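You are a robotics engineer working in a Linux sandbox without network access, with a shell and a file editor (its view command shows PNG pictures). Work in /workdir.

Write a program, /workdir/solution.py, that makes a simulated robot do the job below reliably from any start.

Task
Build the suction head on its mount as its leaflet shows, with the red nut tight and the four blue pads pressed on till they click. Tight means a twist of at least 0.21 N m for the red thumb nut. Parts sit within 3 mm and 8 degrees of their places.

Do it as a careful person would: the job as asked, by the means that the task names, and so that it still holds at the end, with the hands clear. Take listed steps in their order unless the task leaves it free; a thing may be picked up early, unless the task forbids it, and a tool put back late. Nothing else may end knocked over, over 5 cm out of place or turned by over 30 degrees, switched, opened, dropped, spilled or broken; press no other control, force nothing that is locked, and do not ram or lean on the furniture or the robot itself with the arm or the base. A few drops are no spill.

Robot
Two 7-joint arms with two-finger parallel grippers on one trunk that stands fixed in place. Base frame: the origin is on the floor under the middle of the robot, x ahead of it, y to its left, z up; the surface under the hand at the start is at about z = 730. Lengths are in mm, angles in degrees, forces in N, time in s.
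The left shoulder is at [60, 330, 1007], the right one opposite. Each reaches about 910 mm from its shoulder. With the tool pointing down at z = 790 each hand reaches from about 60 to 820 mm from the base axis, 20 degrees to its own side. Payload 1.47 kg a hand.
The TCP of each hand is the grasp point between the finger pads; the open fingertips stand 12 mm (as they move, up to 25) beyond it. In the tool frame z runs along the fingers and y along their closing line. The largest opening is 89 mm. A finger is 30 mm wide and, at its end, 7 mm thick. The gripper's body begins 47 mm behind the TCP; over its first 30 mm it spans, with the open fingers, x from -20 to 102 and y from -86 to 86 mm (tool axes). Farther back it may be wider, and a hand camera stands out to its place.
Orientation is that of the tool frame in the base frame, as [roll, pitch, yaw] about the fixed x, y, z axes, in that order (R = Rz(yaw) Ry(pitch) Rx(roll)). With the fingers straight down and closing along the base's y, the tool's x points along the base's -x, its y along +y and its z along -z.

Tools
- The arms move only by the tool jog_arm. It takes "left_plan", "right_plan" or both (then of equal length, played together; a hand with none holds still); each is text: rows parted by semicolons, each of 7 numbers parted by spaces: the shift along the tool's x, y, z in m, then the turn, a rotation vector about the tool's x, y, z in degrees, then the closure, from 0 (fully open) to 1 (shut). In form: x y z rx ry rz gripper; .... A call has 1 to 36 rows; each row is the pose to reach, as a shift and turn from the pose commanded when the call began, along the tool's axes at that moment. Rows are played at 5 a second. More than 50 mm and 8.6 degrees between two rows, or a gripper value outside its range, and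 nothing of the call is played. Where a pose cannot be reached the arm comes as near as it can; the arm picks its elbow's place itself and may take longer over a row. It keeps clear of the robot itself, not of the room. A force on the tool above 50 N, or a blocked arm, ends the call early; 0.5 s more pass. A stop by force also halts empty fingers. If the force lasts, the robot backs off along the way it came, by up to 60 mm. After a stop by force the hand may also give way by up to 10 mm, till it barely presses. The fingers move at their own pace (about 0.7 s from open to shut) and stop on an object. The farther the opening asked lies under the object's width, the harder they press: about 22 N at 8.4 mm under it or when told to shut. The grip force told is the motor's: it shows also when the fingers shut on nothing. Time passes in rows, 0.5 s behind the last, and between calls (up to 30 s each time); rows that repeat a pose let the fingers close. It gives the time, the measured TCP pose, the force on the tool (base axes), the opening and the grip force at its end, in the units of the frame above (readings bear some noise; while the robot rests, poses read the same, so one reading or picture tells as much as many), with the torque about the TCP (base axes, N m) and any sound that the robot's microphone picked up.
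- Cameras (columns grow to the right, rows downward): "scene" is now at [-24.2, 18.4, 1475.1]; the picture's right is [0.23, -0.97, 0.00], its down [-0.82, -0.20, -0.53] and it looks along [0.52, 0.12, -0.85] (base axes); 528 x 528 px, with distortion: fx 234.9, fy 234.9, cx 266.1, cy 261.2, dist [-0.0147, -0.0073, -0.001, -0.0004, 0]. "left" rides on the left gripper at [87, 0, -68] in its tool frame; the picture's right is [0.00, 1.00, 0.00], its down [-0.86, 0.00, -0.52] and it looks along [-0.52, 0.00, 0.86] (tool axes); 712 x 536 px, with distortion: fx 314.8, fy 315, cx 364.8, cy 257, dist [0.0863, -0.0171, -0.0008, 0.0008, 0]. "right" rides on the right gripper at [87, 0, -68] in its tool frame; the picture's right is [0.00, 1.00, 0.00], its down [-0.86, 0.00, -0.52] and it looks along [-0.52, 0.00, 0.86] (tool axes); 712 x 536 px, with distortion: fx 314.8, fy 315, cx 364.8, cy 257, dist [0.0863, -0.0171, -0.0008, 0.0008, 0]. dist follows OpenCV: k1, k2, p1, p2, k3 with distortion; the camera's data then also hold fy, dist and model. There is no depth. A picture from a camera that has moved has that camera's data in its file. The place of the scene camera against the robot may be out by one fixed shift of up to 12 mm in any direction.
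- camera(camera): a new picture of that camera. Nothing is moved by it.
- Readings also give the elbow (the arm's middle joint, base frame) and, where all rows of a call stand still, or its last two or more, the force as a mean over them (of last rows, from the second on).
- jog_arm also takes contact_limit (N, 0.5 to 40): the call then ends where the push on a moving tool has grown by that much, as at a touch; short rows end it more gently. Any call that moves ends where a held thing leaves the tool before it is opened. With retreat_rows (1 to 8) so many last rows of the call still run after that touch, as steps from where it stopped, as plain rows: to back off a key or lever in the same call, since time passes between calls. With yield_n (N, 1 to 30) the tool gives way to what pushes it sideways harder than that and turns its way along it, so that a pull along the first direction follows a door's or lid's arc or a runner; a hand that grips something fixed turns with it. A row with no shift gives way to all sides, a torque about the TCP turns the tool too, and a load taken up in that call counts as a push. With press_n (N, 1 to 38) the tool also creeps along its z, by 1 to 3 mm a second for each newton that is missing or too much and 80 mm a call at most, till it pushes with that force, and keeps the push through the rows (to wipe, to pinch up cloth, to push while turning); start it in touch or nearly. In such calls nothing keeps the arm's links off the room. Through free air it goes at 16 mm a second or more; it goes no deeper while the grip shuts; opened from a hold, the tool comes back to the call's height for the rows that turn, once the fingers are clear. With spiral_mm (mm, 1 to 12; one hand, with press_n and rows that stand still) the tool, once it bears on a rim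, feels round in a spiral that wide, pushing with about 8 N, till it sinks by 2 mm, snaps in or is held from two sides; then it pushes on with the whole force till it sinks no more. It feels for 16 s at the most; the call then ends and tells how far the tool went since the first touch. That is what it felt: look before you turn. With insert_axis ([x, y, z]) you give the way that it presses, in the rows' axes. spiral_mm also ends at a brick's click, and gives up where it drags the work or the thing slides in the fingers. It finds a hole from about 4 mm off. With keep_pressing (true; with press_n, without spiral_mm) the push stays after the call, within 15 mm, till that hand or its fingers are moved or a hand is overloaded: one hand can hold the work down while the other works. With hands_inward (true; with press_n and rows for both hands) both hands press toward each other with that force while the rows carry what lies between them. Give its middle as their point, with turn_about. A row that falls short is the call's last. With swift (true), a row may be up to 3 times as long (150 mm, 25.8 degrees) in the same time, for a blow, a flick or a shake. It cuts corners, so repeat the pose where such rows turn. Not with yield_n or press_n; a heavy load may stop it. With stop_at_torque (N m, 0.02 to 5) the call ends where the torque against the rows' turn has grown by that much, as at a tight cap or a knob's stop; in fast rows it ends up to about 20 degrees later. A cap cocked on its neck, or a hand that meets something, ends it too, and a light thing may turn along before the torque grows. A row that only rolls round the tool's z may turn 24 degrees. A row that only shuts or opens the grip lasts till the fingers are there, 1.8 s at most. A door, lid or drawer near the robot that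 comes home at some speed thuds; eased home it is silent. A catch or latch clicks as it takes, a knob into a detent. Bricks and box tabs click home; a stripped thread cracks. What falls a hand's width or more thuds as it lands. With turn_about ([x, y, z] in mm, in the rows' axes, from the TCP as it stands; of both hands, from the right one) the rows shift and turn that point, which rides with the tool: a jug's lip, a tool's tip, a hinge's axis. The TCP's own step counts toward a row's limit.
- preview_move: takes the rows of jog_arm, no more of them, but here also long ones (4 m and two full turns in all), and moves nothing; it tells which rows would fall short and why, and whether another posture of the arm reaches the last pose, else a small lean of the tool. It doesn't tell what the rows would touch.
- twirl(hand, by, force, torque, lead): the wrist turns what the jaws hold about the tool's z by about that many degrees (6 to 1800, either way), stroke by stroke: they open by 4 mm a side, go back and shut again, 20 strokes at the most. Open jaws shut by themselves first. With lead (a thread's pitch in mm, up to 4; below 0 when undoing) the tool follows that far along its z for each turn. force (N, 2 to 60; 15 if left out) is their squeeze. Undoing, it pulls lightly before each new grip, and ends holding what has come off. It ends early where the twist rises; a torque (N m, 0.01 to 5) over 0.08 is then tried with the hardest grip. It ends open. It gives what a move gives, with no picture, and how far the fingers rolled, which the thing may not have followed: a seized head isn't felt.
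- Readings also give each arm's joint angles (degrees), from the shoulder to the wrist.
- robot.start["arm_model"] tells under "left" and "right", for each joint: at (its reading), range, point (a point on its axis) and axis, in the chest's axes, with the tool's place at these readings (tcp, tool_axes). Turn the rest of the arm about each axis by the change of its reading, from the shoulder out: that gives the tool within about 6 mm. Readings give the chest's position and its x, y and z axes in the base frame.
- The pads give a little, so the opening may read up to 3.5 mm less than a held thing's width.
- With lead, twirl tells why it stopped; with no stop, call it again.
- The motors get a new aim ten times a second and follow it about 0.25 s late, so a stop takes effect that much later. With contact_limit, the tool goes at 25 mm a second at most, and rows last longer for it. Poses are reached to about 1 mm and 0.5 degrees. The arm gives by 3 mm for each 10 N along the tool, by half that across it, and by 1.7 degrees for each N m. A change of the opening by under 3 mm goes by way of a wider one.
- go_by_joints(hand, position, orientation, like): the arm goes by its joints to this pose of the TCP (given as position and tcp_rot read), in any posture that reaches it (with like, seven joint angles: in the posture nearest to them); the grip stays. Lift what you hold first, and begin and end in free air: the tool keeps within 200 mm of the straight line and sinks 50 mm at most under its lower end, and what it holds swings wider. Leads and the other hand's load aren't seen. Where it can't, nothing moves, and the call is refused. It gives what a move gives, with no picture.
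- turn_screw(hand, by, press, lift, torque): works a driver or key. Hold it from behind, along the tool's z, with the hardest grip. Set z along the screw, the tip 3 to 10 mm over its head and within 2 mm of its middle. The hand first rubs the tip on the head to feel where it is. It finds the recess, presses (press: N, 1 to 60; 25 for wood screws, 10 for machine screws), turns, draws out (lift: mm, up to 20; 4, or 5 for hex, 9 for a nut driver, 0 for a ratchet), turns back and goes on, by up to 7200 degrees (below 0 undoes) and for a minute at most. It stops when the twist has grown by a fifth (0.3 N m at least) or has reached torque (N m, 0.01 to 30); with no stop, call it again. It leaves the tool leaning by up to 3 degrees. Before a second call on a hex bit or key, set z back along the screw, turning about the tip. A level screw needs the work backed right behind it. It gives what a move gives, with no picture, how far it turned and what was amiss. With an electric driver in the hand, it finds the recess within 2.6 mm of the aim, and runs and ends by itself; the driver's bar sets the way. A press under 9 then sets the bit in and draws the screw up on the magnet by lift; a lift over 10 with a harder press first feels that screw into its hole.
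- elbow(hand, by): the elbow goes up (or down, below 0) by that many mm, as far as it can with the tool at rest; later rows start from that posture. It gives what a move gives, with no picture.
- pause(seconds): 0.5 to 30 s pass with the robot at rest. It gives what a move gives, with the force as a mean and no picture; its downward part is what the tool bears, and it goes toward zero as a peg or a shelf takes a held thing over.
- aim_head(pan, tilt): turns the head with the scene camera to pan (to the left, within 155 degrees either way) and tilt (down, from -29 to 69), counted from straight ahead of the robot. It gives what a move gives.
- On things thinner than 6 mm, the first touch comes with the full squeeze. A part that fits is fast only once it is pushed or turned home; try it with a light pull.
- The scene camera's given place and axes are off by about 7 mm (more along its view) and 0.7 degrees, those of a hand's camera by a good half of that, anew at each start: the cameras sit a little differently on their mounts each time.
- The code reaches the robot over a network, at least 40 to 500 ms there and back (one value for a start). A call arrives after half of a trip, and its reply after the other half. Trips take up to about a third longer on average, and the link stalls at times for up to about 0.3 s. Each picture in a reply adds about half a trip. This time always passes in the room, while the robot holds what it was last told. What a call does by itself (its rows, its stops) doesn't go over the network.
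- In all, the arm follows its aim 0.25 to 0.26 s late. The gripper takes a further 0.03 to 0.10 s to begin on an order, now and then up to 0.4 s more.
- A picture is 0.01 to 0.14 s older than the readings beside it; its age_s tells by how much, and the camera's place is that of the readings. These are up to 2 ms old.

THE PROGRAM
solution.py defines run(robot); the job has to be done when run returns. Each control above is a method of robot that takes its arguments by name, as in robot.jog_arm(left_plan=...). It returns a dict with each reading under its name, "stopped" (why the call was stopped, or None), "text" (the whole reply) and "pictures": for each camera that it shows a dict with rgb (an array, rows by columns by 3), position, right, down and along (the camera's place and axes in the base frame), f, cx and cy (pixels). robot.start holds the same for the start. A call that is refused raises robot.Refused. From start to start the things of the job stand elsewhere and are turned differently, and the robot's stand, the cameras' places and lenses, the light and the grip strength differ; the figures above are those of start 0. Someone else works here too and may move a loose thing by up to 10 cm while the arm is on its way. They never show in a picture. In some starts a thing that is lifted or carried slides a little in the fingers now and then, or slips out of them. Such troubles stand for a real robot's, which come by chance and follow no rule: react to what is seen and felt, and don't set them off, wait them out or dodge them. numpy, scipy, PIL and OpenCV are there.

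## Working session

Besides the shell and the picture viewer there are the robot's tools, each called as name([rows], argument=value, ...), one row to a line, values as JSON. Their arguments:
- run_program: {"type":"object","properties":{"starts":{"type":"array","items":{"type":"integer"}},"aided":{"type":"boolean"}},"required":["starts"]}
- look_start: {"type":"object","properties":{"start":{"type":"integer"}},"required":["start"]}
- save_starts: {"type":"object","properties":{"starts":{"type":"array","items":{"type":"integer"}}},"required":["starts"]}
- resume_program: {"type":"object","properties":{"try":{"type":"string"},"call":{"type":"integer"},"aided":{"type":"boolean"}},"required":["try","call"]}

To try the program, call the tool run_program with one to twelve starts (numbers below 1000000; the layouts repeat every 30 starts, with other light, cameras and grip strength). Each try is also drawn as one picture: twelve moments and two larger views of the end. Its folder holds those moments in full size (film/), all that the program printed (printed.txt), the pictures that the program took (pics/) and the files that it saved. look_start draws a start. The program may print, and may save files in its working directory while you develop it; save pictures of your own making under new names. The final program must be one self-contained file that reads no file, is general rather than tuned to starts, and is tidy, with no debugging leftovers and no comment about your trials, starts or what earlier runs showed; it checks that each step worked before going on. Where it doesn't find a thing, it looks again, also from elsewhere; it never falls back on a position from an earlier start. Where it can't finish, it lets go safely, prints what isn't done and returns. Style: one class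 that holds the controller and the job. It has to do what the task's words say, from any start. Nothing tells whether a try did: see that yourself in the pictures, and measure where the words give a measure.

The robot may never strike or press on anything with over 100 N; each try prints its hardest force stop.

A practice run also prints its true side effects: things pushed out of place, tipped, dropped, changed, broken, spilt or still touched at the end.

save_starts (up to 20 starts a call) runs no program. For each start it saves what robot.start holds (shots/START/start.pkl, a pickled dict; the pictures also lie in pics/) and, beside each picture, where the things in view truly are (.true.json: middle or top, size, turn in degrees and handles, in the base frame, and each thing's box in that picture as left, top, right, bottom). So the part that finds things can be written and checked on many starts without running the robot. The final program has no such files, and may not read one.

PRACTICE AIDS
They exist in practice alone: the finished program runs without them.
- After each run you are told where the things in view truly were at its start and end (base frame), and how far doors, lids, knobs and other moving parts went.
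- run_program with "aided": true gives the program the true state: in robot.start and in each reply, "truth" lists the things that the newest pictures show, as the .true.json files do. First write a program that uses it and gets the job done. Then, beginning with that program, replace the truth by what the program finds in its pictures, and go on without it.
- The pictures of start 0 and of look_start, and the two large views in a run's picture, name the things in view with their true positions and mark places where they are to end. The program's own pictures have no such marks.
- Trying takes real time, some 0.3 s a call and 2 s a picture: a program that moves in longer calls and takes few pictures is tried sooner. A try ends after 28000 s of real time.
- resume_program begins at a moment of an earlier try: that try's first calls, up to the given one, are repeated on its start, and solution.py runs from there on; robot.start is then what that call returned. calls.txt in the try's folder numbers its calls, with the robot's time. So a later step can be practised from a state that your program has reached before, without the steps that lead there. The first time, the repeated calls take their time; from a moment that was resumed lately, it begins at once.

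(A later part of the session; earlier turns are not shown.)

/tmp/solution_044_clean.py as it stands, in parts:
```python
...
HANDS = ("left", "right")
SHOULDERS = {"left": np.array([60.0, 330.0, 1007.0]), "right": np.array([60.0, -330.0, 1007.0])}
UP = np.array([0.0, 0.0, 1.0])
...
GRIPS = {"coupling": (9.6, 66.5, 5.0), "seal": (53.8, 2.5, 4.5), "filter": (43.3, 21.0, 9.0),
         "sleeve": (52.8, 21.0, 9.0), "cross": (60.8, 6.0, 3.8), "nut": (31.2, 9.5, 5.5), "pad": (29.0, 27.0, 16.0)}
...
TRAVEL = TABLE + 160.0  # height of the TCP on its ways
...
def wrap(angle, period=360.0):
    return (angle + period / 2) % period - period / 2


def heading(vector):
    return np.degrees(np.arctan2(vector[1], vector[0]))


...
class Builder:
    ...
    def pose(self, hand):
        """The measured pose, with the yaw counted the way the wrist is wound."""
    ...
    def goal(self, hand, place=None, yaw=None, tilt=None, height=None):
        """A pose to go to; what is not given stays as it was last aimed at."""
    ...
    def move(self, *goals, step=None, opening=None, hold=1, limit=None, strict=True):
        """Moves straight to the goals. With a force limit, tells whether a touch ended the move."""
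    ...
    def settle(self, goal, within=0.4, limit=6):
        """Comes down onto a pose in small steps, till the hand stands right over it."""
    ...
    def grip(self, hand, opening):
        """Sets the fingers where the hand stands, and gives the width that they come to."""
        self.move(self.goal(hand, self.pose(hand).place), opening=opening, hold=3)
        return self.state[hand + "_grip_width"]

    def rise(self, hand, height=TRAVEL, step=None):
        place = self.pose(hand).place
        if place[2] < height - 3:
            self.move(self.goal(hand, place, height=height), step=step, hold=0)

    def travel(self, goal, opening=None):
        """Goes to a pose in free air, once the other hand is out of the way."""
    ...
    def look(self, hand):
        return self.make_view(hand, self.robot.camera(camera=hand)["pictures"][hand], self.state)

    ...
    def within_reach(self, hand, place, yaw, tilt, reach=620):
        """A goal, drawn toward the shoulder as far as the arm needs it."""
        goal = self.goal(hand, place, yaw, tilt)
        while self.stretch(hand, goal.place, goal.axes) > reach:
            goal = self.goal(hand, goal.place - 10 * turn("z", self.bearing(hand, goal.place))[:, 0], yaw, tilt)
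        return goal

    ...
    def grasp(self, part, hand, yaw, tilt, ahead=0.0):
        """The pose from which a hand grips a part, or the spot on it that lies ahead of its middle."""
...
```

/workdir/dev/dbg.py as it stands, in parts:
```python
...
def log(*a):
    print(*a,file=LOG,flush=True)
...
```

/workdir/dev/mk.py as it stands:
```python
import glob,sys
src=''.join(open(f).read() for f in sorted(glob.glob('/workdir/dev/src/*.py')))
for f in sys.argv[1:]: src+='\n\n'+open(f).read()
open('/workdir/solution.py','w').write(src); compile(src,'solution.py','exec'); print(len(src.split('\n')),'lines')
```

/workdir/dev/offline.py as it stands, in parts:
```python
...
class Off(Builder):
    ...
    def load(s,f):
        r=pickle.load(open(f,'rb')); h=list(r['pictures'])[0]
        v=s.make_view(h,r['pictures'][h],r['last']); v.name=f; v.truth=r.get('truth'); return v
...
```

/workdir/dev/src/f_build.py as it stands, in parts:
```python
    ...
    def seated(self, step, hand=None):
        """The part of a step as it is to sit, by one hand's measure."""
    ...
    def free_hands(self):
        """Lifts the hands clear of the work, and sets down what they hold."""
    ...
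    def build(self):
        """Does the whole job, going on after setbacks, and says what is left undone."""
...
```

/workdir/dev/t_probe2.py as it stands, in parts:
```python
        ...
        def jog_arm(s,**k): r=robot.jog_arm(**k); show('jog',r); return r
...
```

```bash
cd /workdir; cat dev/src/d_move.py
```

```text
    # ------------------------------------------------------------------ moving

    @staticmethod
    def bearing(hand, place):
        return heading(place - SHOULDERS[hand])

    def pose(self, hand):
        """The measured pose, with the yaw counted the way the wrist is wound."""
        place = np.array(self.state[hand + "_position"], float) + UP * self.cameras[hand].error[6]
        axes = Rotation.from_euler("xyz", self.state[hand + "_tcp_rot"], degrees=True).as_matrix()
        joints = self.state[hand + "_joint angles"]
        wound = self.bearing(hand, place) + (joints[4] + joints[6]) * (1 if hand == "left" else -1)
        return Record(hand=hand, place=place, axes=axes, yaw=wound + wrap(heading(axes[:, 1]) + 90 - wound),
                      tilt=np.degrees(np.arctan2(axes[2, 0], -axes[2, 2])), roll=-np.degrees(np.arcsin(axes[2, 1])))

    def goal(self, hand, place=None, yaw=None, tilt=None, height=None):
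        """A pose to go to; what is not given stays as it was last aimed at."""
        last = self.aims[hand]
        place = np.array(last.place if place is None else place, float)
        place[2] = place[2] if height is None else height
        bearing = self.bearing(hand, place)
        yaw = last.yaw if yaw is None else bearing + wrap(yaw - bearing)
        tilt = last.tilt if tilt is None else tilt
        return Record(hand=hand, place=place, yaw=yaw, tilt=tilt, axes=tool_axes(yaw, tilt))

    def move(self, *goals, step=None, opening=None, hold=1, limit=None, strict=True):
        """Moves straight to the goals. With a force limit, tells whether a touch ended the move."""
        starts = [self.pose(goal.hand) for goal in goals]
        pace = step or (22.0 if self.held else 32.0)
        count = max(max(np.linalg.norm(goal.place - start.place) / pace, angle_between(start, goal) / 5.6, 1)
                    for goal, start in zip(goals, starts))
        shares = np.arange(1, np.ceil(count) + 1) / np.ceil(count)
        if step is None:
            shares = shares * shares * (3 - 2 * shares)
        rows = np.r_[shares, np.ones(hold)]
        arguments = {} if limit is None else {"contact_limit": limit}
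        for goal, start in zip(goals, starts):
            self.openings[goal.hand] = self.openings[goal.hand] if opening is None else opening
            self.aims[goal.hand] = goal
            plan = []
            for share in rows[:36]:
                axes = tool_axes(start.yaw + share * (goal.yaw - start.yaw),
                                 start.tilt + share * (goal.tilt - start.tilt), (1 - share) * start.roll)
                plan.append([*start.axes.T @ (goal.place - start.place) * share / 1000,
                             *Rotation.from_matrix(start.axes.T @ axes).as_rotvec(degrees=True),
                             np.clip(1 - self.openings[goal.hand] / 89, 0, 1)])
            arguments[goal.hand + "_plan"] = "; ".join(" ".join(f"{value:.5f}" for value in row) for row in plan)
        self.state = self.robot.jog_arm(**arguments)
        stopped = self.state["stopped"]
        self.clicked |= any(sound in line for line in self.state["text"].splitlines() if line.startswith("heard")
                            for sound in ("snap", "click"))
        gone = "left the tool" in (stopped or "")
        if self.held and (gone or self.state[self.held.hand + "_grip_width"] < self.held.width - 7):
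            lost, self.held = self.held, None
            raise Setback(f"the {lost.kind} slipped out of the fingers")
        if gone or not stopped and len(shares) > 36:
            return self.move(*goals, step=step, hold=hold, limit=limit, strict=strict)
        if stopped and limit is None:
            raise Setback(stopped)
        for goal in goals if strict and not stopped else ():
            now = self.pose(goal.hand)
            if np.linalg.norm(now.place - goal.place) > 15 or angle_between(now, goal) > 4:
                self.blocked.append(goal)
                self.cramped.add(goal.hand)
                self.aims[goal.hand] = now
                raise Setback(f"the {goal.hand} arm fell short of its goal")
        return bool(stopped)

    def settle(self, goal, within=0.4, limit=6):
        """Comes down onto a pose in small steps, till the hand stands right over it."""
        for above in (3.0, 1.5, 0.0, 0.0, 0.0):
            if self.move(self.goal(goal.hand, goal.place + UP * above, goal.yaw, goal.tilt), step=5, limit=limit):
                return False
            if np.linalg.norm((self.pose(goal.hand).place - goal.place)[:2]) < within:
                break
        return True

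    def ease(self, hand):
        """Gives way to what pushes on the hand, so that it does not jump when the fingers open."""
        for _ in range(3):
            force = np.array(self.state[hand + "_contact_force"])
            if np.linalg.norm(force) > 4:
                self.move(self.goal(hand, self.pose(hand).place + force * [0.15, 0.15, 0.3]))

    def grip(self, hand, opening):
        """Sets the fingers where the hand stands, and gives the width that they come to."""
        self.move(self.goal(hand, self.pose(hand).place), opening=opening, hold=3)
        return self.state[hand + "_grip_width"]

    def rise(self, hand, height=TRAVEL, step=None):
        place = self.pose(hand).place
        if place[2] < height - 3:
            self.move(self.goal(hand, place, height=height), step=step, hold=0)

    def travel(self, goal, opening=None):
        """Goes to a pose in free air, once the other hand is out of the way."""
        other = HANDS[goal.hand == "left"]
        self.rise(goal.hand, min(TRAVEL, goal.place[2]))
        if np.linalg.norm(self.pose(other).place - self.parking(other).place) > 30:
            self.rise(other)
            self.move(self.parking(other), hold=0)
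        if not self.held:
            self.unwind(goal.hand)
        start = self.pose(goal.hand)
        way = [self.goal(goal.hand, *(a + share * (b - a) for a, b in
                                      ((start.place, goal.place), (start.yaw, goal.yaw), (start.tilt, goal.tilt))))
               for share in np.linspace(0.1, 0.9, 9)]
        farthest = max(way, key=lambda pose: self.stretch(pose.hand, pose.place, pose.axes))
        if self.stretch(goal.hand, farthest.place, farthest.axes) > 634:
            self.move(self.within_reach(goal.hand, farthest.place, farthest.yaw, farthest.tilt, 600), hold=0)
        self.move(goal, opening=opening, hold=2)

    def go_to_posture(self, hand, joints):
        """Takes an arm by its joints to these angles, if it finds a way."""
        model = self.robot.start["arm_model"][hand]
        place, axes = np.array(model["tcp"]), np.array(model["tool_axes"]).T
        for point, axis, change in list(zip(model["point"], model["axis"], joints - model["at"]))[::-1]:
            swing = Rotation.from_rotvec(np.multiply(axis, change), degrees=True).as_matrix()
            place, axes = point + swing @ (place - point), swing @ axes
        orientation = Rotation.from_matrix(axes).as_euler("xyz", degrees=True)
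        with suppress(self.robot.Refused):
            self.state = self.robot.go_by_joints(hand=hand, position=(place + self.state["chest position"]).tolist(),
                                                 orientation=orientation.tolist(), like=joints.tolist())
        self.aims[hand] = self.pose(hand)

    def unwind(self, hand):
        """Takes an arm back to its usual posture if it is cramped, wound up, or near to flipping its wrist over."""
        joints, now = self.state[hand + "_joint angles"], self.pose(hand)
        if joints[5] > 15 and max(abs(joints[0]), abs(joints[4])) < 145 and (self.held or hand not in self.cramped):
            return
        self.cramped.discard(hand)
        home = SHOULDERS[hand] + 330 * turn("z", np.clip(self.bearing(hand, now.place), -30, 30))[:, 0]
        self.move(self.goal(hand, now.place, height=max(now.place[2], TRAVEL + 70)), hold=0, strict=False)
        self.move(self.goal(hand, home, tilt=0), hold=0, strict=False)
        # Shoulder and wrist turn round while the arm is raised, and while neither of them is straight.
        way = np.array([self.state[hand + "_joint angles"]] * 2 + [POSTURE] * 2)
        way[1:3, 1::2] = np.copysign(12, way[0, 1]), 105, 70 if way[0, 5] > 0 else -35
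        for start, end in zip(way, way[1:]):
            for joints in np.linspace(start, end, 2 + int(np.abs(end - start).max() / 30))[1:]:
                self.go_to_posture(hand, joints)

    def parking(self, hand):
        place = SHOULDERS[hand] * [0, 1.5, 1] + [400, 0, 0]
        return self.goal(hand, place, self.bearing(hand, place), 0)

    def look(self, hand):
        return self.make_view(hand, self.robot.camera(camera=hand)["pictures"][hand], self.state)

    # ------------------------------------------------------------------ planning poses

    @staticmethod
    def stretch(hand, place, axes):
        """Distance from the shoulder to the wrist at a pose; the arm is straight at about 640."""
        x, y, z = (SHOULDERS[hand] - place) @ axes
        return np.hypot(np.hypot(x, y) - 76, z + 247)

    def within_reach(self, hand, place, yaw, tilt, reach=620):
        """A goal, drawn toward the shoulder as far as the arm needs it."""
        goal = self.goal(hand, place, yaw, tilt)
        while self.stretch(hand, goal.place, goal.axes) > reach:
            goal = self.goal(hand, goal.place - 10 * turn("z", self.bearing(hand, goal.place))[:, 0], yaw, tilt)
        return goal

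    def is_blocked(self, goal):
        """Whether the arm has already failed to get to a pose like this."""
        return any(goal.hand == bad.hand and np.linalg.norm((goal.place - bad.place)[:2]) < 50
                   and np.hypot(goal.yaw - bad.yaw, 2 * (goal.tilt - bad.tilt)) < 25 for bad in self.blocked)

    def builders(self):
        """The hands that can work straight down at the seat of the present step."""
        place = np.r_[self.seated(len(self.built)).place[:2], TRAVEL]
        stretches = {hand: self.stretch(hand, place, tool_axes(0, 0)) for hand in HANDS}
        return [hand for hand in HANDS if stretches[hand] < max(615, min(*stretches.values(), 634) + 1)]

    def columns(self, parts):
        """The mount, the boards and these parts as upright columns: x, y, radius, top, underside."""
        rows = [(x, y, 4, z, 0) for x, y, z in self.boards]
        for part in [self.mount, *parts]:
            radius, height = max(r for r, _ in PROFILES[part.kind]), PROFILES[part.kind][-1][1]
            middle, base = self.middle(part), part.place[2]
            if abs(part.axes[2, 2]) < 0.9:
                rows.append((*middle[:2], np.hypot(radius, height / 2), middle[2] + radius, 0))
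                post = [part.place + part.axes[:, 2] * along for along in (40, 55, 70, 82) if part.kind == "coupling"]
                rows += [(x, y, 9, z + 8, 0) for x, y, z in post]
                continue
            underside = base * (base > TABLE + 60)
            rows.append((*middle[:2], radius, middle[2] + height / 2, underside))
            extras = {"mount": [(0, 0, 14, 20), (50, 0, 16, 7), (-50, 0, 16, 7)], "coupling": [(0, 0, 8, 86)],
                      "cross": [(*place[:2] * share, 14, top) for place in NIPPLES
                                for share, top in ((0.6, 12), (0.85, 12), (1.06, 22))]}
            rows += [(*(part.place + part.axes @ [x, y, 0])[:2], r, base + z, underside)
                     for x, y, r, z in extras.get(part.kind, ())]
        return np.array(rows)

    @staticmethod
    def gripper(width, opening):
        """Points on the fingers, what lies between them, the body, the camera and the wrist, in the tool frame."""
        tip, gap = fingertip(width), opening / 2
        fingers = [(x, y, tip - back) for x in (-15, 0, 15)
                   for back, out in ((0, 7), (12, 14), (24, 15), (35, 17), (45, 24))
                   for y in (-gap - out, -gap, 0, gap, gap + out)]
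        knuckles = [(x, side * (gap + out), tip - back) for x in (-11, 11) for side in (-1, 1)
                    for back, out in ((50, 34), (57, 45), (64, 54), (80, 49))]
        body = [(x * half, y, z) for x in (-1, 0, 1) for y in np.linspace(-55, 55, 9)
                for half, z in ((24, -45), (27, -65), (31, -90), (34, -120), (36, -150))]
        boxes = [(x, y, z) for y in (-20, 0, 20) for x, z in
                 ((-42, -72), (-58, -72), (-58, -112), (55, -100), (71, -75), (86, -66), (100, -60), (114, -84))]
        return np.vstack([fingers, knuckles, body, boxes, circle(55, -160), circle(70, -200), circle(110, -250)])

    def clearance(self, points, columns, from_above=True):
        """The least distance of some points from the columns and the leaflet, also on their way down if asked."""
        near = np.linalg.norm(columns[:, :2] - points[0, :2], axis=1) < np.where(columns[:, 3] < TABLE + 10, 150, 400)
        x, y, radius, top, underside = columns[near].T
        gaps = np.maximum(np.hypot(points[:, :1] - x, points[:, 1:2] - y) - radius, points[:, 2:] - top)
        if not from_above:
            gaps = np.maximum(gaps, underside - points[:, 2:])
        return min(gaps.min(initial=99), self.before_leaflet(points).min() - 4)

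    def best_pose(self, goals, width, opening, others, reach=622, margin=2, entry=0.0):
        """Of these goals, the one that is easiest to reach and leaves most room, or None.

        The hand is to come straight down, and then to go along its fingers for the length of entry.
        """
        shape, columns, ranked = self.gripper(width, opening), self.columns(others), []
        for goal in goals:
            stretches = [self.stretch(goal.hand, np.r_[goal.place[:2], z], goal.axes) for z in (goal.place[2], TRAVEL)]
            wrist = abs(goal.yaw - self.bearing(goal.hand, goal.place))
            if max(stretches) > reach or min(stretches) < 170 or wrist > (135 if abs(goal.tilt) < 25 else 105):
                continue
            if self.is_blocked(goal):
                continue
            idle = np.linalg.norm(self.aims[goal.hand].place - self.parking(goal.hand).place) < 30
            from_trunk = np.linalg.norm((goal.place - 247 * goal.axes[:, 2])[:2])
            strain = max(max(stretches) - 560, 8 * (max(stretches) - 605), 220 - min(stretches),
                         4 * (200 - from_trunk), 0) / 25
            slant = abs(goal.tilt) / 5 + 3 * (goal.tilt != 0) + 3 * (abs(goal.tilt) > 25)
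            ranked.append(((wrist / 70) ** 2 + slant + strain + idle, goal))
        least, best = np.inf, None
        for cost, goal in sorted(ranked, key=lambda pair: pair[0]):
            if cost - 12 >= least:
                break
            room = np.inf
            for back in np.unique(np.linspace(0, entry, 5)):
                if room > margin:
                    points = (shape - [0, 0, back]) @ goal.axes.T + goal.place
                    room = min(room, self.clearance(points, columns, back == entry))
            if room > margin and cost - min(room, 12) < least:
                least, best = cost - min(room, 12), goal
        return best

    def span(self, part):
        """The width by which a part is gripped: a toppled coupling is taken by its disc, a cross by one arm."""
        widths = {"coupling": 2 * PROFILES["coupling"][0][0], "cross": ARM.width} if self.toppled(part) else {}
        return widths.get(part.kind, GRIPS[part.kind][0])

    def grasp(self, part, hand, yaw, tilt, ahead=0.0):
        """The pose from which a hand grips a part, or the spot on it that lies ahead of its middle."""
        _, height, past = GRIPS[part.kind]
        floor = min(part.place[2] + height - past, part.place[2] + 1.5 if part.kind != "coupling" else np.inf)
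        awkward = self.toppled(part) or abs(tilt) > 25
        if awkward:
            height, past = (21.0, 12.0) if part.kind == "pad" else (PROFILES[part.kind][-1][1] / 2, 8.0)
            floor = self.floor(part) + 1.5
        axes, forward = tool_axes(yaw, tilt), turn("z", yaw)[:, 0]
        spot = part.place + part.axes[:, 2] * height
        if part.kind == "cross":
            spot, ahead = spot + ahead * max([*part.axes.T[:2], *-part.axes.T[:2]], key=forward.dot), 0.0
        corner = past * axes[:, 2] - 15 * np.sign(tilt) * axes[:, 0]  # the lowest corner of the fingertips
        lift = max(0, max(floor, TABLE + 1.5) - spot[2] - corner[2])
        if awkward:
            ahead -= np.clip(corner @ forward / 2, -lift, lift)
        place = spot + ahead * forward - (fingertip(self.span(part)) - past) * axes[:, 2] + UP * lift
        return self.goal(hand, place, yaw, tilt)

    def hold(self, part, pose, width):
        """How a part sits in a hand that grips it from a pose, once the fingers have centred and squared it."""
        axes, middle = pose.axes.T @ part.axes, (self.middle(part) - pose.place) @ pose.axes
        length, axis = PROFILES[part.kind][-1][1], axes[:, 2]
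        by_ends = abs(axis[1]) > 0.4 and abs(width - length) < abs(width - self.span(part))
        squared = axis * ([0, 1, 0] if by_ends else [1, 0, 1]) + 1e-6
        axes = Rotation.align_vectors([squared], [axis])[0].as_matrix() @ axes
        return Record(kind=part.kind, hand=pose.hand, width=width, pose=pose, axes=axes,
                      offset=middle * [1, 0, 1] - axes[:, 2] * length / 2)

    @staticmethod
    def upright_tilt(held):
        """The tilt of the tool at which a held part stands upright."""
        x, _, z = held.axes[:, 2]
        return wrap(np.degrees(np.arctan2(x, -z)) - 15, 180 if held.kind in REVERSIBLE else 360) + 15

    def plan_seat(self, held):
        """The pose in which a hand holds its part upright on the present seat, or None."""
        target, tilt = self.seated(len(self.built), held.hand), self.upright_tilt(held)
        if abs(tilt) > (6 if held.kind == "seal" else 27):
            return None
        target.place[2] += THREAD * (held.kind == "nut")
        tilt *= abs(tilt) > 1.5
        first = heading(target.axes[:, 0]) - heading(tool_axes(0, tilt) @ held.axes[:, 0])
        yaws = first + np.arange(0, 360, 90 if held.kind in KEYED else 15)
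        goals = [self.goal(held.hand, target.place - tool_axes(yaw, tilt) @ held.offset, yaw, tilt) for yaw in yaws]
        others = self.parts + [part for part in self.built if part.kind in ("nut", "pad")]
        reach = 634 if held is self.held else 612 if tilt else 628
        return self.best_pose(goals, held.width, held.width + 15, others, reach)

    def plan_grasp(self, part, others, direct, margin=2):
        """A grasp that lets the part go straight onto the mount, or else one to set it down anew."""
        lean, width = self.lean(part), self.span(part)

        def held(hand, yaw, tilt):
            return self.hold(part, self.grasp(part, hand, yaw, tilt), width)

        aheads = (0,) if margin > 0 else (0, -7, 7)
        if not self.toppled(part):
            square = part.kind == "cross" or hasattr(part, "skew")
            yaws = heading(part.axes[:, 0]) + 45 * (part.kind == "cross") + np.arange(0, 360, 90 if square else 10)
            tilts = (0, 8, 16, 22, -8, -16) + (-30, 34, 46, 58) * (part.kind in ("nut", "pad"))
            tilts = (0,) if direct and part.kind == "coupling" else tilts
            ways = [(hand, tilt) for hand in HANDS for tilt in tilts
                    if not direct or self.plan_seat(held(hand, yaws[0], tilt))]
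            choices = [[(hand, yaw, tilt) for hand, tilt in ways for yaw in yaws]]
        elif direct:
            return None
        elif part.kind == "cross":
            arms = [arm for arm, across in permutations(part.axes.T[:2]) if abs(across[2]) < abs(arm[2]) + 0.2]
            yaws, aheads = [heading(side * arm) for arm in arms for side in (1, -1)], (-ARM.spot, ARM.spot)
            ways = [(hand, yaw, tilt) for hand in HANDS for yaw in yaws for tilt in range(-30, 60, 8)]
            choices = [[way for way in ways if abs(self.upright_tilt(held(*way))) < 18]]
        else:
            # Best are the grasps from which the wrist can bring the part nearest to upright.
            skews = [0] if margin > 0 else [0, -20, 20] if part.kind == "coupling" else range(0, 180, 20)
            yaws = range(0, 360, 15) if lean > 150 else np.add.outer(skews, [0, 180]).ravel() + heading(part.axes[:, 2])
            ways = [(hand, yaw, tilt) for hand in HANDS for yaw in yaws for tilt in (-30, -15, 0, 15, 30, 45, 58)]
            needed = np.array([self.upright_tilt(held(*way)) for way in ways])
            left = np.abs(needed - np.clip(needed, *TILTS))
            choices = [[way for way, rest in zip(ways, left) if rest < most]
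                       for most in (max(20, lean - 80), max(40, lean - 55), 180)]
        entry = ENTRY * (self.lowest(part) < TABLE + 5)
        for ways in choices:
            goals = [self.grasp(part, *way, ahead) for way in ways for ahead in aheads]
            goal = self.best_pose(goals, width, width + 18, others, margin=margin, entry=entry)
            if goal:
                return goal
        return None
```

```bash
cd /workdir; cat dev/src/e_job.py
```

```text
    # ------------------------------------------------------------------ taking stock

    def wanted(self):
        """The kinds of the parts still to be built in, one entry a part."""
        return ORDER[len(self.built):]

    def missing(self, kind):
        """Whether fewer loose parts of a kind are known than are still needed."""
        return sum(part.kind == kind for part in self.parts) < self.wanted().count(kind)

    def others(self, part):
        """The parts that stand round a part."""
        return [other for other in self.parts + self.built if self.apart(other, part) > 10]

    def loose_parts(self, views):
        """The parts still to be built in that the views show lying about."""
        seat, loose = self.seated(len(self.built)), []
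        for part in self.detect(views, sorted(set(self.wanted()))):
            fallen = self.lean(part) > 5
            if self.floor(part) == TABLE:
                about = 35 < self.apart(part, self.mount) < (350 if fallen and part.score < 0.8 else 520)
            else:
                about = self.apart(part, seat) > 8 or part.kind == "cross" and part.place[2] > seat.place[2] + 6
            if about and not (fallen and any(self.apart(part, decoy) < 20 for decoy in self.decoys)):
                loose.append(part)
        return loose

    def survey(self, sideways=0.0):
        """Looks over the bench with both hands, and lists the loose parts and the boards."""
        for hand in HANDS:
            self.rise(hand, TRAVEL + 40)
        self.overview = []
        for ahead, tilt in ((320, 17), (460, 17), (600, 24)):
            place = np.array([ahead + sideways / 2, 175 + sideways, TABLE + 280])
            self.move(*[self.goal(hand, place * [1, side, 1], sideways / 3 * side, tilt)
                        for hand, side in zip(HANDS, (1, -1))], opening=89, hold=2)
            self.overview += [self.look(hand) for hand in HANDS]
        if self.mount is None:
            self.leaflet = self.area = None
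            self.mount = next(iter(self.detect(self.overview, ["mount"])), None)
            if self.mount is None:
                return
        self.leaflet = self.leaflet or self.find_leaflet(self.overview)
        self.parts, surplus = [], []
        for part in self.loose_parts(self.overview):
            (self.parts if self.missing(part.kind) and (sideways or not part.vague) else surplus).append(part)
        if not any(map(self.missing, self.wanted())) and all(self.lean(part) < 5 for part in self.parts):
            self.decoys += surplus
        wood = []
        for view in self.overview:
            colours, valid, places = self.from_above(view, self.mount.place + UP * 8, 400, 4.0)
            mask = self.tinted("wood", cv2.cvtColor(colours / 255, cv2.COLOR_RGB2HSV))
            mask &= valid & (self.before_leaflet(places) > 10)
            wood.append(cv2.morphologyEx(mask.astype(np.uint8), cv2.MORPH_OPEN, np.ones((5, 5))))
        self.boards = places[::2, ::2][np.any(wood, axis=0)[::2, ::2]]

    def take_stock(self):
        """Surveys, from other places if need be, till the mount, the leaflet and all parts are found."""
        for sideways in (0.0, 70.0, -45.0):
            self.survey(sideways)
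            if self.leaflet is not None and len(self.parts) == len(self.wanted()):
                break
        if self.mount is None:
            raise Setback("the mount was not found")
        if self.area is None:
            self.area = cv2.convexHull(np.array([part.place[:2] for part in [self.mount, *self.parts]], np.float32))

    def calibrate(self, hand):
        """Finds how the camera truly sits on the hand, from views all round the mount."""
        views = [view for view in self.overview if view.hand == hand]
        bearing = self.bearing(hand, self.mount.place)
        for wrist, tilt in ((-115, 0), (-55, 32), (0, -8), (55, 32), (115, 0)):
            axes = tool_axes(bearing + wrist, tilt)
            sight = axes @ [-0.42, 0, 0.91]
            lens = axes @ self.cameras[hand].place
            place = self.mount.place - lens + sight * (TRAVEL - 15 + lens[2] - TABLE) / sight[2]
            goal = self.within_reach(hand, place, bearing + wrist, tilt)
            if not self.is_blocked(goal):
                self.travel(goal)
                views.append(self.look(hand))
        mount = Record(kind="mount", place=self.mount.place.copy(), axes=self.mount.axes)
        parts = [mount] + [part for part in self.parts if part.axes[2, 2] > 0.99]
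        spreads = [(8, 8, 5 if part.kind in RESTS else 0.15, 0.01, 0.01, 0.01 if part.kind in TINTS else 4)
                   for part in parts]
        self.fit(parts, views, spreads, (14, 12, 10, 8, 6, 4, 3, 2, 2), calibrate=hand)
        if mount.score < 0.6 or np.median([part.score for part in parts if part.shown]) < 0.65:
            self.cameras[hand].error, self.mount = np.zeros(7), next(iter(self.mounts.values()), None)
            raise Setback(f"the {hand} camera could not be calibrated")
        self.mount = self.mounts[hand] = mount

    def prepare(self):
        """Takes stock, and calibrates both cameras while the mount is still bare."""
        self.take_stock()
        for hand in sorted(HANDS, key=lambda hand: -np.linalg.norm(SHOULDERS[hand] - self.mount.place)):
            if hand not in self.mounts:
                self.calibrate(hand)

    def confirm(self, part, hand, yaw):
        """Takes a close look at a part; tells whether it and its neighbours are still as they were listed."""
        if self.apart(part, self.mount) < SHADOW and "cross" not in self.wanted():
            bearing = self.bearing(hand, part.place)
            yaw = bearing + np.clip(wrap(heading(part.place - self.mount.place) - bearing), -120, 120)
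        x, y, z = self.middle(part)
        self.travel(self.within_reach(hand, (x, y, max(z + 85, TRAVEL)), yaw, 0), opening=self.span(part) + 18)
        found = [new for new in self.loose_parts([self.look(hand)]) if not new.vague or self.lean(part) > 5]
        unseen, strays, unchanged = list(self.parts), [], False
        for new in found:
            old = next((old for old in unseen if old.kind == new.kind and self.apart(old, new) < 15), None)
            if old is None:
                strays.append(new)
                continue
            unseen = [other for other in unseen if other is not old]
            if old is part:
                unchanged = self.apart(old, new) < 12 and abs(old.axes[2, 2] - new.axes[2, 2]) < 0.3
                old.place, old.axes = new.place, old.axes if hasattr(part, "skew") and unchanged else new.axes
        gone = [part] if any(old is part for old in unseen) else []
        for new in (new for new in strays if new.score > 0.75):
            alike = [old for old in unseen if old.kind == new.kind and self.apart(old, new) < 130]
            if self.missing(new.kind):
                self.parts.append(new)
            elif alike:
                gone.append(min(alike, key=lambda old: (old is not part, self.apart(old, new))))
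                self.parts.append(new)
                unchanged = False
        self.parts = [old for old in self.parts if not any(old is other for other in gone)]
        return unchanged

    # ------------------------------------------------------------------ handling parts

    def pick(self, part, goal):
        """Grips a part and lifts it; tells whether it is held."""
        hand, width, now = goal.hand, self.span(part), self.pose(goal.hand)
        back = -goal.axes[:, 2] if self.lowest(part) < TABLE + 5 else UP  # off a peg it has to go straight up
        entry = self.goal(hand, goal.place + ENTRY * back, goal.yaw, goal.tilt)
        if angle_between(now, goal) > 5 or np.linalg.norm((now.place - entry.place)[:2]) > 8:
            above = self.goal(hand, entry.place, goal.yaw, goal.tilt, height=max(TRAVEL, entry.place[2]))
            self.travel(above, opening=width + 18)
        self.retreat = None if self.move(entry, step=5, opening=width + 18, hold=0, limit=6) else entry
        if not self.retreat or not self.settle(goal, within=0.8) or self.move(goal, step=4, limit=6):
            self.blocked.append(goal)
            raise Setback(f"the fingers met something on the way to the {part.kind}")
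        reading = self.grip(hand, 0)
        if part.kind == "coupling" and not self.toppled(part) and width - 3 < reading < 1.5 * width + 1:
            # Fingers that rest on the square's corners stand wider than on its flats.
            skew = np.degrees(np.arcsin(min(reading / width / np.sqrt(2), 1))) - 45 if reading > width + 0.7 else 0
            before = getattr(part, "skew", 90.0)
            part.skew = np.copysign(skew, before if skew < abs(before) else -before)
            part.axes = turn("z", goal.yaw + part.skew)
            if skew:
                self.grip(hand, width + 18)
                self.back_out()
                return False
        if abs(reading - width) > (0.62 * width if self.toppled(part) else 3):
            raise Setback(f"the fingers did not close on the {part.kind}")
        self.held = self.hold(part, self.pose(hand), reading)
        self.parts = [other for other in self.parts if other is not part]
        self.back_out()
        return True

    def back_out(self):
        """Takes the hand back along its fingers, to where it can rise freely."""
        entry, self.retreat = self.retreat, None
        if entry:
            self.move(entry, step=10, hold=0)

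    def carried(self):
        """The held part, where it now is."""
        held, now = self.held, self.pose(self.held.hand)
        return Record(kind=held.kind, place=now.place + now.axes @ held.offset, axes=now.axes @ held.axes)

    def check_hold(self):
        """Measures how the part sits in the fingers, and gives the picture."""
        view, now, fits = self.look(self.held.hand), self.pose(self.held.hand), []
        for ahead, down, pivot in ((0, 0, 0), (0, 6, 0), (6, 0, 0), (-6, 0, 0), (0, 0, 14), (0, 0, -14), (0, 12, 0)):
            part, swing = self.carried(), Rotation.from_rotvec(now.axes[:, 1] * np.radians(pivot)).as_matrix()
            pinch = now.place + now.axes[:, 2] * (fingertip(self.held.width) - GRIPS[part.kind][2])
            part.place = pinch + swing @ (part.place - pinch) + now.axes @ [ahead, 0, down]
            part.axes = swing @ part.axes
            spread = (3, 1, 3, 0.3, 2, 2 if part.kind == "cross" else 0.01)
            self.fit([part], [view], [spread], (16, 12, 8, 6, 4, 3, 2, 2), now.axes)
            fits.append(part)
            if part.score > 0.75:
                break
        part = max(fits, key=lambda part: part.score + 0.08 * (part is fits[0]))
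        if part.score > 0.5:
            if part.kind == "nut":
                self.turn_over(view, part)
            self.held.offset, self.held.axes = (part.place - now.place) @ now.axes, now.axes.T @ part.axes
        return view

    def release(self):
        """Lets go of the held part and lifts the hand clear of it."""
        self.ease(self.held.hand)
        held, self.held = self.held, None
        self.grip(held.hand, held.width + 15)
        self.rise(held.hand, self.pose(held.hand).place[2] + 25, step=10)

    def free_spots(self, near):
        """Bare places on the bench from which a part can be built in later, nearest first."""
        room = 0
        for view in self.overview:
            colours, valid, places = self.from_above(view, self.mount.place, 400, 2.5)
            bare = valid & (cv2.Canny(cv2.medianBlur(colours.astype(np.uint8), 5), 60, 90) == 0)
            room = np.maximum(room, 2.5 * cv2.distanceTransform(bare.astype(np.uint8), cv2.DIST_L2, 5))
        radius = 68 if self.held.kind == "cross" else max(r for r, _ in PROFILES[self.held.kind])
        spots = places[::6, ::6][room[::6, ::6] > radius + 10] * [1, 1, 0] + UP * TABLE
        columns = self.columns(self.parts)
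        gaps = (np.linalg.norm(spots[:, None, :2] - columns[:, :2], axis=2) - columns[:, 2]).min(axis=1) - radius
        ranked, builders = [], self.builders()
        for spot, gap in zip(spots, gaps):
            inside = cv2.pointPolygonTest(self.area, tuple(spot[:2]), True)
            distance = np.linalg.norm((spot - self.mount.place)[:2])
            stretch = min(self.stretch(hand, spot + UP * (TRAVEL - TABLE), tool_axes(0, 0)) for hand in builders)
            if gap > 12 and inside > -15 and distance > 135 and stretch < 605:
                shortfalls = [45 - gap, 130 - self.before_leaflet(spot), 170 - distance, stretch - 520, 20 - inside]
                cramped = np.maximum(shortfalls, 0) @ [5, 4, 2, 2, 2]
                ranked.append((np.linalg.norm((spot - near)[:2]) + cramped, spot))
        return [spot for _, spot in sorted(ranked, key=lambda pair: pair[0])]

    def set_down(self):
        """Puts the held part on a bare place, as near to upright as the wrist allows."""
        held, hand = self.held, self.held.hand
        self.rise(hand)
        self.check_hold()
        tilt = np.clip(self.upright_tilt(held), *TILTS)
        for spot in self.free_spots(self.pose(hand).place)[:60]:
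            goals = []
            for yaw in range(0, 360, 15):
                axes = tool_axes(yaw, tilt)
                part = Record(kind=held.kind, place=axes @ held.offset, axes=axes @ held.axes)
                goals.append(self.goal(hand, spot - np.r_[self.middle(part)[:2], self.lowest(part)], yaw, tilt))
            goal = self.best_pose(goals, held.width, held.width + 15, self.parts + self.built)
            if goal:
                break
        else:
            goal = self.goal(hand, held.pose.place, held.pose.yaw, held.pose.tilt)
        self.travel(self.goal(hand, goal.place, goal.yaw, goal.tilt, height=max(TRAVEL, goal.place[2] + 105)))
        self.move(self.goal(hand, height=goal.place[2] + 35), hold=0)
        self.move(self.goal(hand, height=goal.place[2] + 5), step=5, limit=5)
        self.move(self.goal(hand, height=goal.place[2] - 4), step=2, limit=3)
        part = self.carried()
        if self.lean(part) < 30 or self.lean(part) > 150 and part.kind in REVERSIBLE:
            part.place, part.axes = np.r_[self.middle(part)[:2], TABLE], turn("z", heading(part.axes[:, 0]))
        self.parts.append(part)
        self.release()
        self.unwind(hand)
        return part

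    def fetch(self, part, aside=False, seen_by=()):
        """Picks up this part, or its like, ready to be built in; or only moves it aside.

        A part that cannot go straight onto the mount from where it lies is first set down anew.
        """
        kind, doubted = part.kind, None
        for _ in range(24):
            if not any(part is other for other in self.parts):
                if aside:
                    return
                part, seen_by = self.choose(kind), ()
            direct = None if aside else self.plan_grasp(part, self.others(part), True)
            goal = direct or self.plan_grasp(part, self.others(part), False)
            if goal is None and not aside and self.clear_round(part):
                continue
            goal = goal or self.plan_grasp(part, self.others(part), False, margin=-5)
            if goal is None:
                raise Setback(f"the {kind} cannot be gripped where it is")
            if goal.hand not in seen_by and self.apart(part, self.mount) > 10:
                # A part that the close look misses is still taken if a new survey shows it at the same place.
                shown_again = (doubted is not None and doubted is not part and self.apart(part, doubted) < 6
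                               and not getattr(part, "vague", False))
                seen_by = (*seen_by, goal.hand) if shown_again or self.confirm(part, goal.hand, goal.yaw) else ()
                doubted = None if seen_by else part
            elif self.pick(part, goal):
                if direct:
                    return
                part, seen_by = self.set_down(), ()
                if aside:
                    return
        raise Setback(f"the {kind} could not be picked up")

    def choose(self, kind):
        """The loose part of a kind that is best taken next."""
        if self.missing(kind):
            self.take_stock()
        alike = [part for part in self.parts if part.kind == kind]
        alike.sort(key=lambda part: self.apart(part, self.mount))
        if not alike:
            raise Setback(f"no {kind} was found")
        near = [part for part in alike if self.apart(part, self.mount) < SHADOW]
        return next((part for parts, direct in ((near, False), (alike, True), (alike, False)) for part in parts
                     if self.plan_grasp(part, self.others(part), direct)), alike[0])

    def clear_round(self, part):
        """Moves aside a neighbour that keeps the fingers from a part; tells whether there was one."""
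        if self.plan_grasp(part, self.built, False):
            for other in sorted(self.parts, key=lambda other: self.apart(other, part)):
                near = other is not part and self.apart(other, part) < 130
                if near and self.plan_grasp(other, self.others(other), False):
                    self.fetch(other, aside=True)
                    return True
        return False

    def make_way(self):
        """Moves aside the parts that the growing stack would put out of the fingers' reach."""
        step, cross = len(self.built), ORDER.index("cross")
        for part in list(self.parts):
            if step <= cross and part.kind != ORDER[step] and self.apart(part, self.mount) < 170:
                own = len(ORDER) - 1 - ORDER[::-1].index(part.kind)
                stack = [self.seated(coming) for coming in range(own if step == cross else min(own, cross))]
                staying = [other for other in self.parts if other is not part and other.kind in ORDER[own:]]
                now = self.plan_grasp(part, self.others(part), False)
                later = self.plan_grasp(part, stack + staying, False, margin=4)
                if now and (later is None or abs(later.tilt) > max(abs(now.tilt), 8)):
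                    self.fetch(part, aside=True)
```

```bash
cd /workdir; ls runs | tail -30; ls runs/045_start355 | head -20; cat /tmp/last.py; tail -30 runs/045_start355/calls.txt | cut -c1-200; cat runs/045_start355/printed.txt
```

```text
038_start336
039_start336
040_start336
041_start336
042_start336
043_start336
044_start342
044_start343
044_start344
044_start345
044_start346
044_start347
044_start348
044_start349
044_start350
044_start351
044_start352
044_start353
045_start354
045_start355
045_start356
045_start357
045_start358
045_start359
045_start360
045_start361
045_start362
045_start363
045_start365
045_start366
calls.txt
film
film.png
pics
printed.txt
solution.py
import glob,sys,cv2,numpy as np
ims=[]
for r in sorted(glob.glob(f'/workdir/runs/{sys.argv[1]}_*')):
    f=sorted(glob.glob(r+'/pics/*.png'),key=lambda p:int(p.split('/')[-1].split('_')[0]))[-1]
    im=cv2.imread(f)[110:430,190:540].copy(); cv2.putText(im,r[-3:],(5,20),0,.7,(0,255,255),2); ims.append(im)
ims+=[ims[0]*0]*(-len(ims)%4)
cv2.imwrite('/tmp/a.png',np.vstack([np.hstack(ims[i:i+4]) for i in range(0,len(ims),4)]))
349 976.5 s jog_arm
350 978.4 s jog_arm
351 983.2 s jog_arm
352 983.8 s camera
353 988.6 s jog_arm
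354 992.0 s jog_arm
355 993.5 s jog_arm
356 995.0 s jog_arm
357 996.6 s jog_arm
358 998.0 s jog_arm
359 999.5 s jog_arm
360 1001.4 s jog_arm
361 1003.4 s jog_arm
362 1005.3 s jog_arm
363 1009.2 s jog_arm
364 1009.8 s camera
365 1012.0 s jog_arm
366 1014.5 s jog_arm
367 1016.0 s jog_arm
368 1017.4 s jog_arm
369 1018.9 s jog_arm
370 1020.3 s jog_arm
371 1023.7 s jog_arm
372 1025.5 s jog_arm
373 1027.2 s jog_arm
374 1028.7 s jog_arm
375 1030.5 s jog_arm
376 1031.0 s camera
377 1032.5 s jog_arm
378 1036.6 s jog_arm
Setback: the pad slipped out of the fingers
The suction head is built.
```

```bash
cd /workdir; cat dev/t_resume.py; echo ------; cat dev/t_probe.py; echo -----; cat dev/t_cross.py
```

```text
class Resumed(Debug):
    def __init__(s,robot,f,upto):
        super().__init__(robot); r=pickle.load(open(f,'rb'))
        s.cameras={k:Record(**c) for k,c in r['cams'].items()}
        for k,v in r['mem'].items(): setattr(s,k,v)
        s.held=None; s.aims={h:s.pose(h) for h in HANDS}; s.openings={h:s.state[h+'_grip_width'] for h in HANDS}
        s.area=cv2.convexHull(np.array([p.place[:2]+d for p in [s.mount,*s.parts] for d in circle(80,0,6)[:,:2]],np.float32)); s.first=True; s.upto=upto
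    def build_step(s):
        if s.first: s.first=False; raise Setback('resumed')
        if len(s.built)>=s.upto: raise RuntimeError('enough')
        super().build_step()
def run(robot):
    global PATIENCE; PATIENCE=4
    b=Resumed(robot,SAVED,UPTO)
    try: b.build()
    except Exception: log('## CRASH',traceback.format_exc()[-300:])
    print(''.join(l[:200]+('' if len(l)<=200 else '\n') for l in open('log.txt') if l.startswith(('##','INS','HOLD','  File')) or 'Error' in l))
------
def run(robot):
    import pickle
    np.set_printoptions(precision=0,suppress=True,linewidth=200)
    MODEL={'left': {'at': [-41.18, -9.83, 21.84, 122.24, 3.95, 66.94, 158.81], 'range': [[-175.0, 175.0], [-116.0, 118.0], [-175.0, 175.0], [-3.0, 181.0], [-175.0, 175.0], [-95.0, 178.0], [-175.0, 175.0]], 'point': [[60.0, 330.0, 0.0], [60.0, 330.0, 0.0], [22.4, 297.1, 288.7], [71.4, 314.0, 297.0], [395.4, 433.9, 234.0], [395.4, 433.9, 234.0], [466.2, 461.3, 137.0]], 'axis': [[0.0, 0.0, -1.0], [-0.6585, 0.7526, 0.0], [0.1284, 0.1124, -0.9853], [-0.3354, 0.9399, 0.0635], [-0.8579, -0.3326, 0.3917], [-0.3615, 0.9324, 0.0001], [0.0001, 0.0, 1.0]], 'slides': [False, False, False, False, False, False, False], 'tcp': [466.2, 461.4, -12.8], 'tool_axes': [[-1.0, 0.0, 0.0001], [0.0, 1.0, 0.0], [-0.0001, 0.0, -1.0]]}, 'right': {'at': [24.98, 5.97, 13.55, 99.37, -1.56, 74.78, -141.08], 'range': [[-175.0, 175.0], [-116.0, 118.0], [-175.0, 175.0], [-3.0, 181.0], [-175.0, 175.0], [-95.0, 178.0], [-175.0, 175.0]], 'point': [[60.0, -330.0, 0.0], [60.0, -330.0, 0.0], [87.6, -317.1, 291.4], [128.4, -284.5, 286.1], [403.0, -66.1, 271.3], [403.0, -66.1, 271.3], [462.3, -18.5, 174.3]], 'axis': [[0.0, 0.0, 1.0], [-0.4223, 0.9065, 0.0], [0.0943, 0.0439, 0.9946], [-0.6217, 0.7829, 0.0244], [0.7518, 0.6052, -0.2617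], [-0.6275, 0.7786, -0.0019], [0.0019, -0.0009, -1.0]], 'slides': [False, False, False, False, False, False, False], 'tcp': [462.6, -18.6, 24.5], 'tool_axes': [[-1.0, 0.001, -0.0019], [0.001, 1.0, -0.0009], [0.0019, -0.0009, -1.0]]}}
    class R:
        Refused=robot.Refused; start=dict(robot.start,arm_model=MODEL)
        def jog_arm(s,**k): r=robot.jog_arm(**k); show('jog',r); return r
        def go_by_joints(s,**k):
            try: r=robot.go_by_joints(**k)
            except robot.Refused as e: print('refused',e,np.array(k['like'])); raise
            show('joints',r); return r
    def show(tag,r):
        print(tag,r['t'],np.array(r['left_position']),np.array(r['left_joint angles']),r['left_grip_width'],r['stopped'])
    b=Builder.__new__(Builder); b.robot=R(); b.state=robot.start
    b.cameras={h:Record(error=np.zeros(7)) for h in HANDS}; b.aims={h:b.pose(h) for h in HANDS}; b.openings={h:0 for h in HANDS}; b.held=None; b.clicked=False; b.blocked=[]; b.cramped=set()
    b.unwind('left')
    print(b.aims['left'].yaw,b.aims['left'].tilt)
    b.travel(b.goal('left',[435,12,890],-45,0))
-----
class Lean(Debug):
    k=0
    def put_on(s):
        if len(s.built)==5 and s.k<5:
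            s.k+=1; rng=np.random.default_rng(int(s.mount.place[0]*1000)+s.k); h=s.held.hand; s.rise(h); tilt=0
            mode=['straddle','post','pad','post','straddle'][s.k-1]; b=s.bearing(h,s.mount.place)
            if mode=='pad':
                pads=[p for p in s.parts if p.kind=='pad' and s.stretch(h,p.place+UP*160,tool_axes(0,0))<580 and p.place[0]>s.mount.place[0]-200]
                if pads:
                    p=max(pads,key=lambda p:min(s.apart(p,o) for o in s.parts+[s.mount] if o is not p)); d=turn('z',rng.uniform(-80,80))[:,0]; to=p.place+d*rng.uniform(30,50)+UP*32
                    yaw=heading(d)+45+rng.uniform(-12,12); b=s.bearing(h,to); yaw=b+wrap(yaw-b,90)
                else: mode='post'
            if mode=='straddle':
                yaw=b+rng.uniform(-50,50); tilt=rng.uniform(28,42); to=s.mount.place-turn('z',yaw)[:,0]*55+UP*(57*np.sin(np.radians(tilt))+1)
            if mode=='post': yaw=b+rng.uniform(-50,50); tilt=rng.uniform(0,45); to=s.mount.place+UP*95
            g=s.goal(h,to-tool_axes(yaw,tilt)@s.held.offset,yaw,tilt)
            s.travel(s.goal(h,g.place,yaw,tilt,height=TRAVEL+40)); s.move(g,step=4,limit=3)
            held,s.held=s.held,None; s.grip(h,89); s.move(s.goal(h,g.place-60*g.axes[:,2]),step=10)
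            raise Setback(f'TEST put cross on {mode} tilt {tilt:.0f}')
        super().put_on()
    def build_step(s):
        if len(s.built)>=6: raise RuntimeError('enough')
        super().build_step()
    def recover(s):
        super().recover()
        if len(s.built)==5: log('## cross',[pp(p)[6:] for p in s.parts if p.kind=='cross'],s.tru('cross',s.mount.place),s.placed)
    def say(s,t):
        super().say(t)
        if 'no cross' in t: raise RuntimeError('lost')
def run(robot):
    b=Lean(robot); Spy.LIMIT=1300
    try: b.build()
    except Exception as e: log('## END',repr(e)); log(traceback.format_exc())
    print(''.join(l[:130]+('' if len(l)<=130 else '\n') for l in open('log.txt') if l.startswith('##')))
```

```bash
cd /workdir; cat > dev/t_square.py <<'EOF'
class Twisted(Debug):
    def show(s,tag,hand):
        s.travel(s.within_reach(hand,np.r_[s.mount.place[:2],TRAVEL+30],s.aims[hand].yaw,0)); s.look(hand)
        T=s.robot.truth or []; T=T.get('things',[]) if isinstance(T,dict) else T
        out=[]
        for key in ('mount','coupling','cross','red thumb','suction pad'):
            for t in T:
                if key in t['name'] and np.linalg.norm(np.array(t['centre'][:2])-s.mount.place[:2])<70:
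                    d=np.array(t['centre'])-[*s.mount.place[:2],0]
                    out.append(f"{key[:3]} z{d[2]:.1f}"+('' if 'pad' in key else f" y{t['yaw']:.1f}"))
        log('##',tag,' '.join(out))
    def square_up(s):
        hand=min(HANDS,key=lambda hand:np.linalg.norm(SHOULDERS[hand]-s.mount.place))
        s.show('asbuilt',hand); super().square_up(); s.show('sq0',hand)
        target,width=s.seated(5,hand),GRIPS['cross'][0]
        bearing,square=s.bearing(hand,target.place),heading(target.axes[:,0]); yaw=bearing+wrap(square+45-bearing,90)
        for tw in (-9,9):
            g=s.grasp(target,hand,yaw,0)
            s.travel(s.goal(hand,g.place,yaw,0,height=TRAVEL+30),opening=width+15); s.move(s.goal(hand,g.place+UP*50),limit=4); s.settle(g)
            s.grip(hand,width-5)
            plan='; '.join(f'0 0 0 0 0 {-tw*k/12:.2f} {1-(width-5)/89:.3f}' for k in range(1,13))
            s.state=s.robot.jog_arm(**{hand+'_plan':plan},stop_at_torque=0.12); s.aims[hand]=s.pose(hand)
            s.grip(hand,width+15); s.rise(hand,step=10); s.show(f'twisted{tw} ({s.state["stopped"]})',hand)
            n=s.robot.n
            try: super().square_up()
            except Setback as e: log('##',e); s.free_hands()
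            s.show(f'squared calls {s.robot.n-n}',hand)
def run(robot):
    b=Twisted(robot)
    try: b.build()
    except Exception: log('## CRASH',traceback.format_exc())
    print(''.join(l[:230]+('' if len(l)<=230 else '\n') for l in open('log.txt') if l.startswith('##') or l.startswith('  File') or 'Error' in l))
EOF
python3 dev/mk.py dev/dbg.py dev/t_square.py; python3 - <<'EOF'
import json,glob
f=sorted(glob.glob('/workdir/shots/*/pics/*scene*.true.json'))[0]
T=json.load(open(f)); T=T.get('things',T) if isinstance(T,dict) else T
for t in T: print(t['name'],t['centre'],t.get('yaw'))
EOF
```

```text
1580 lines
black coupling [557.0, 247.0, 773.0] -83.0
orange seal [322.0, 311.0, 748.0] -94.0
orange seal [317.0, 221.0, 748.0] -94.0
white filter [430.0, 331.0, 745.0] 166.0
green filter sleeve [587.0, 113.0, 745.0] -97.0
silver cross [531.0, -53.0, 741.0] 167.0
red thumb nut [414.0, 182.0, 737.0] 38.0
blue suction pad [565.0, 345.0, 743.0] 147.0
blue suction pad [419.0, 63.0, 743.0] -109.0
blue suction pad [403.0, 241.0, 743.0] -126.0
blue suction pad [276.0, 42.0, 743.0] 165.0
black holder ring [488.0, 497.0, 740.0] 90.0
black thumb nut [410.0, 502.0, 737.0] 90.0
black holder ring [570.0, 497.0, 740.0] 90.0
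black holder ring [488.0, 577.0, 740.0] 90.0
dock sign [335.0, 540.0, 757.0] -90.0
```

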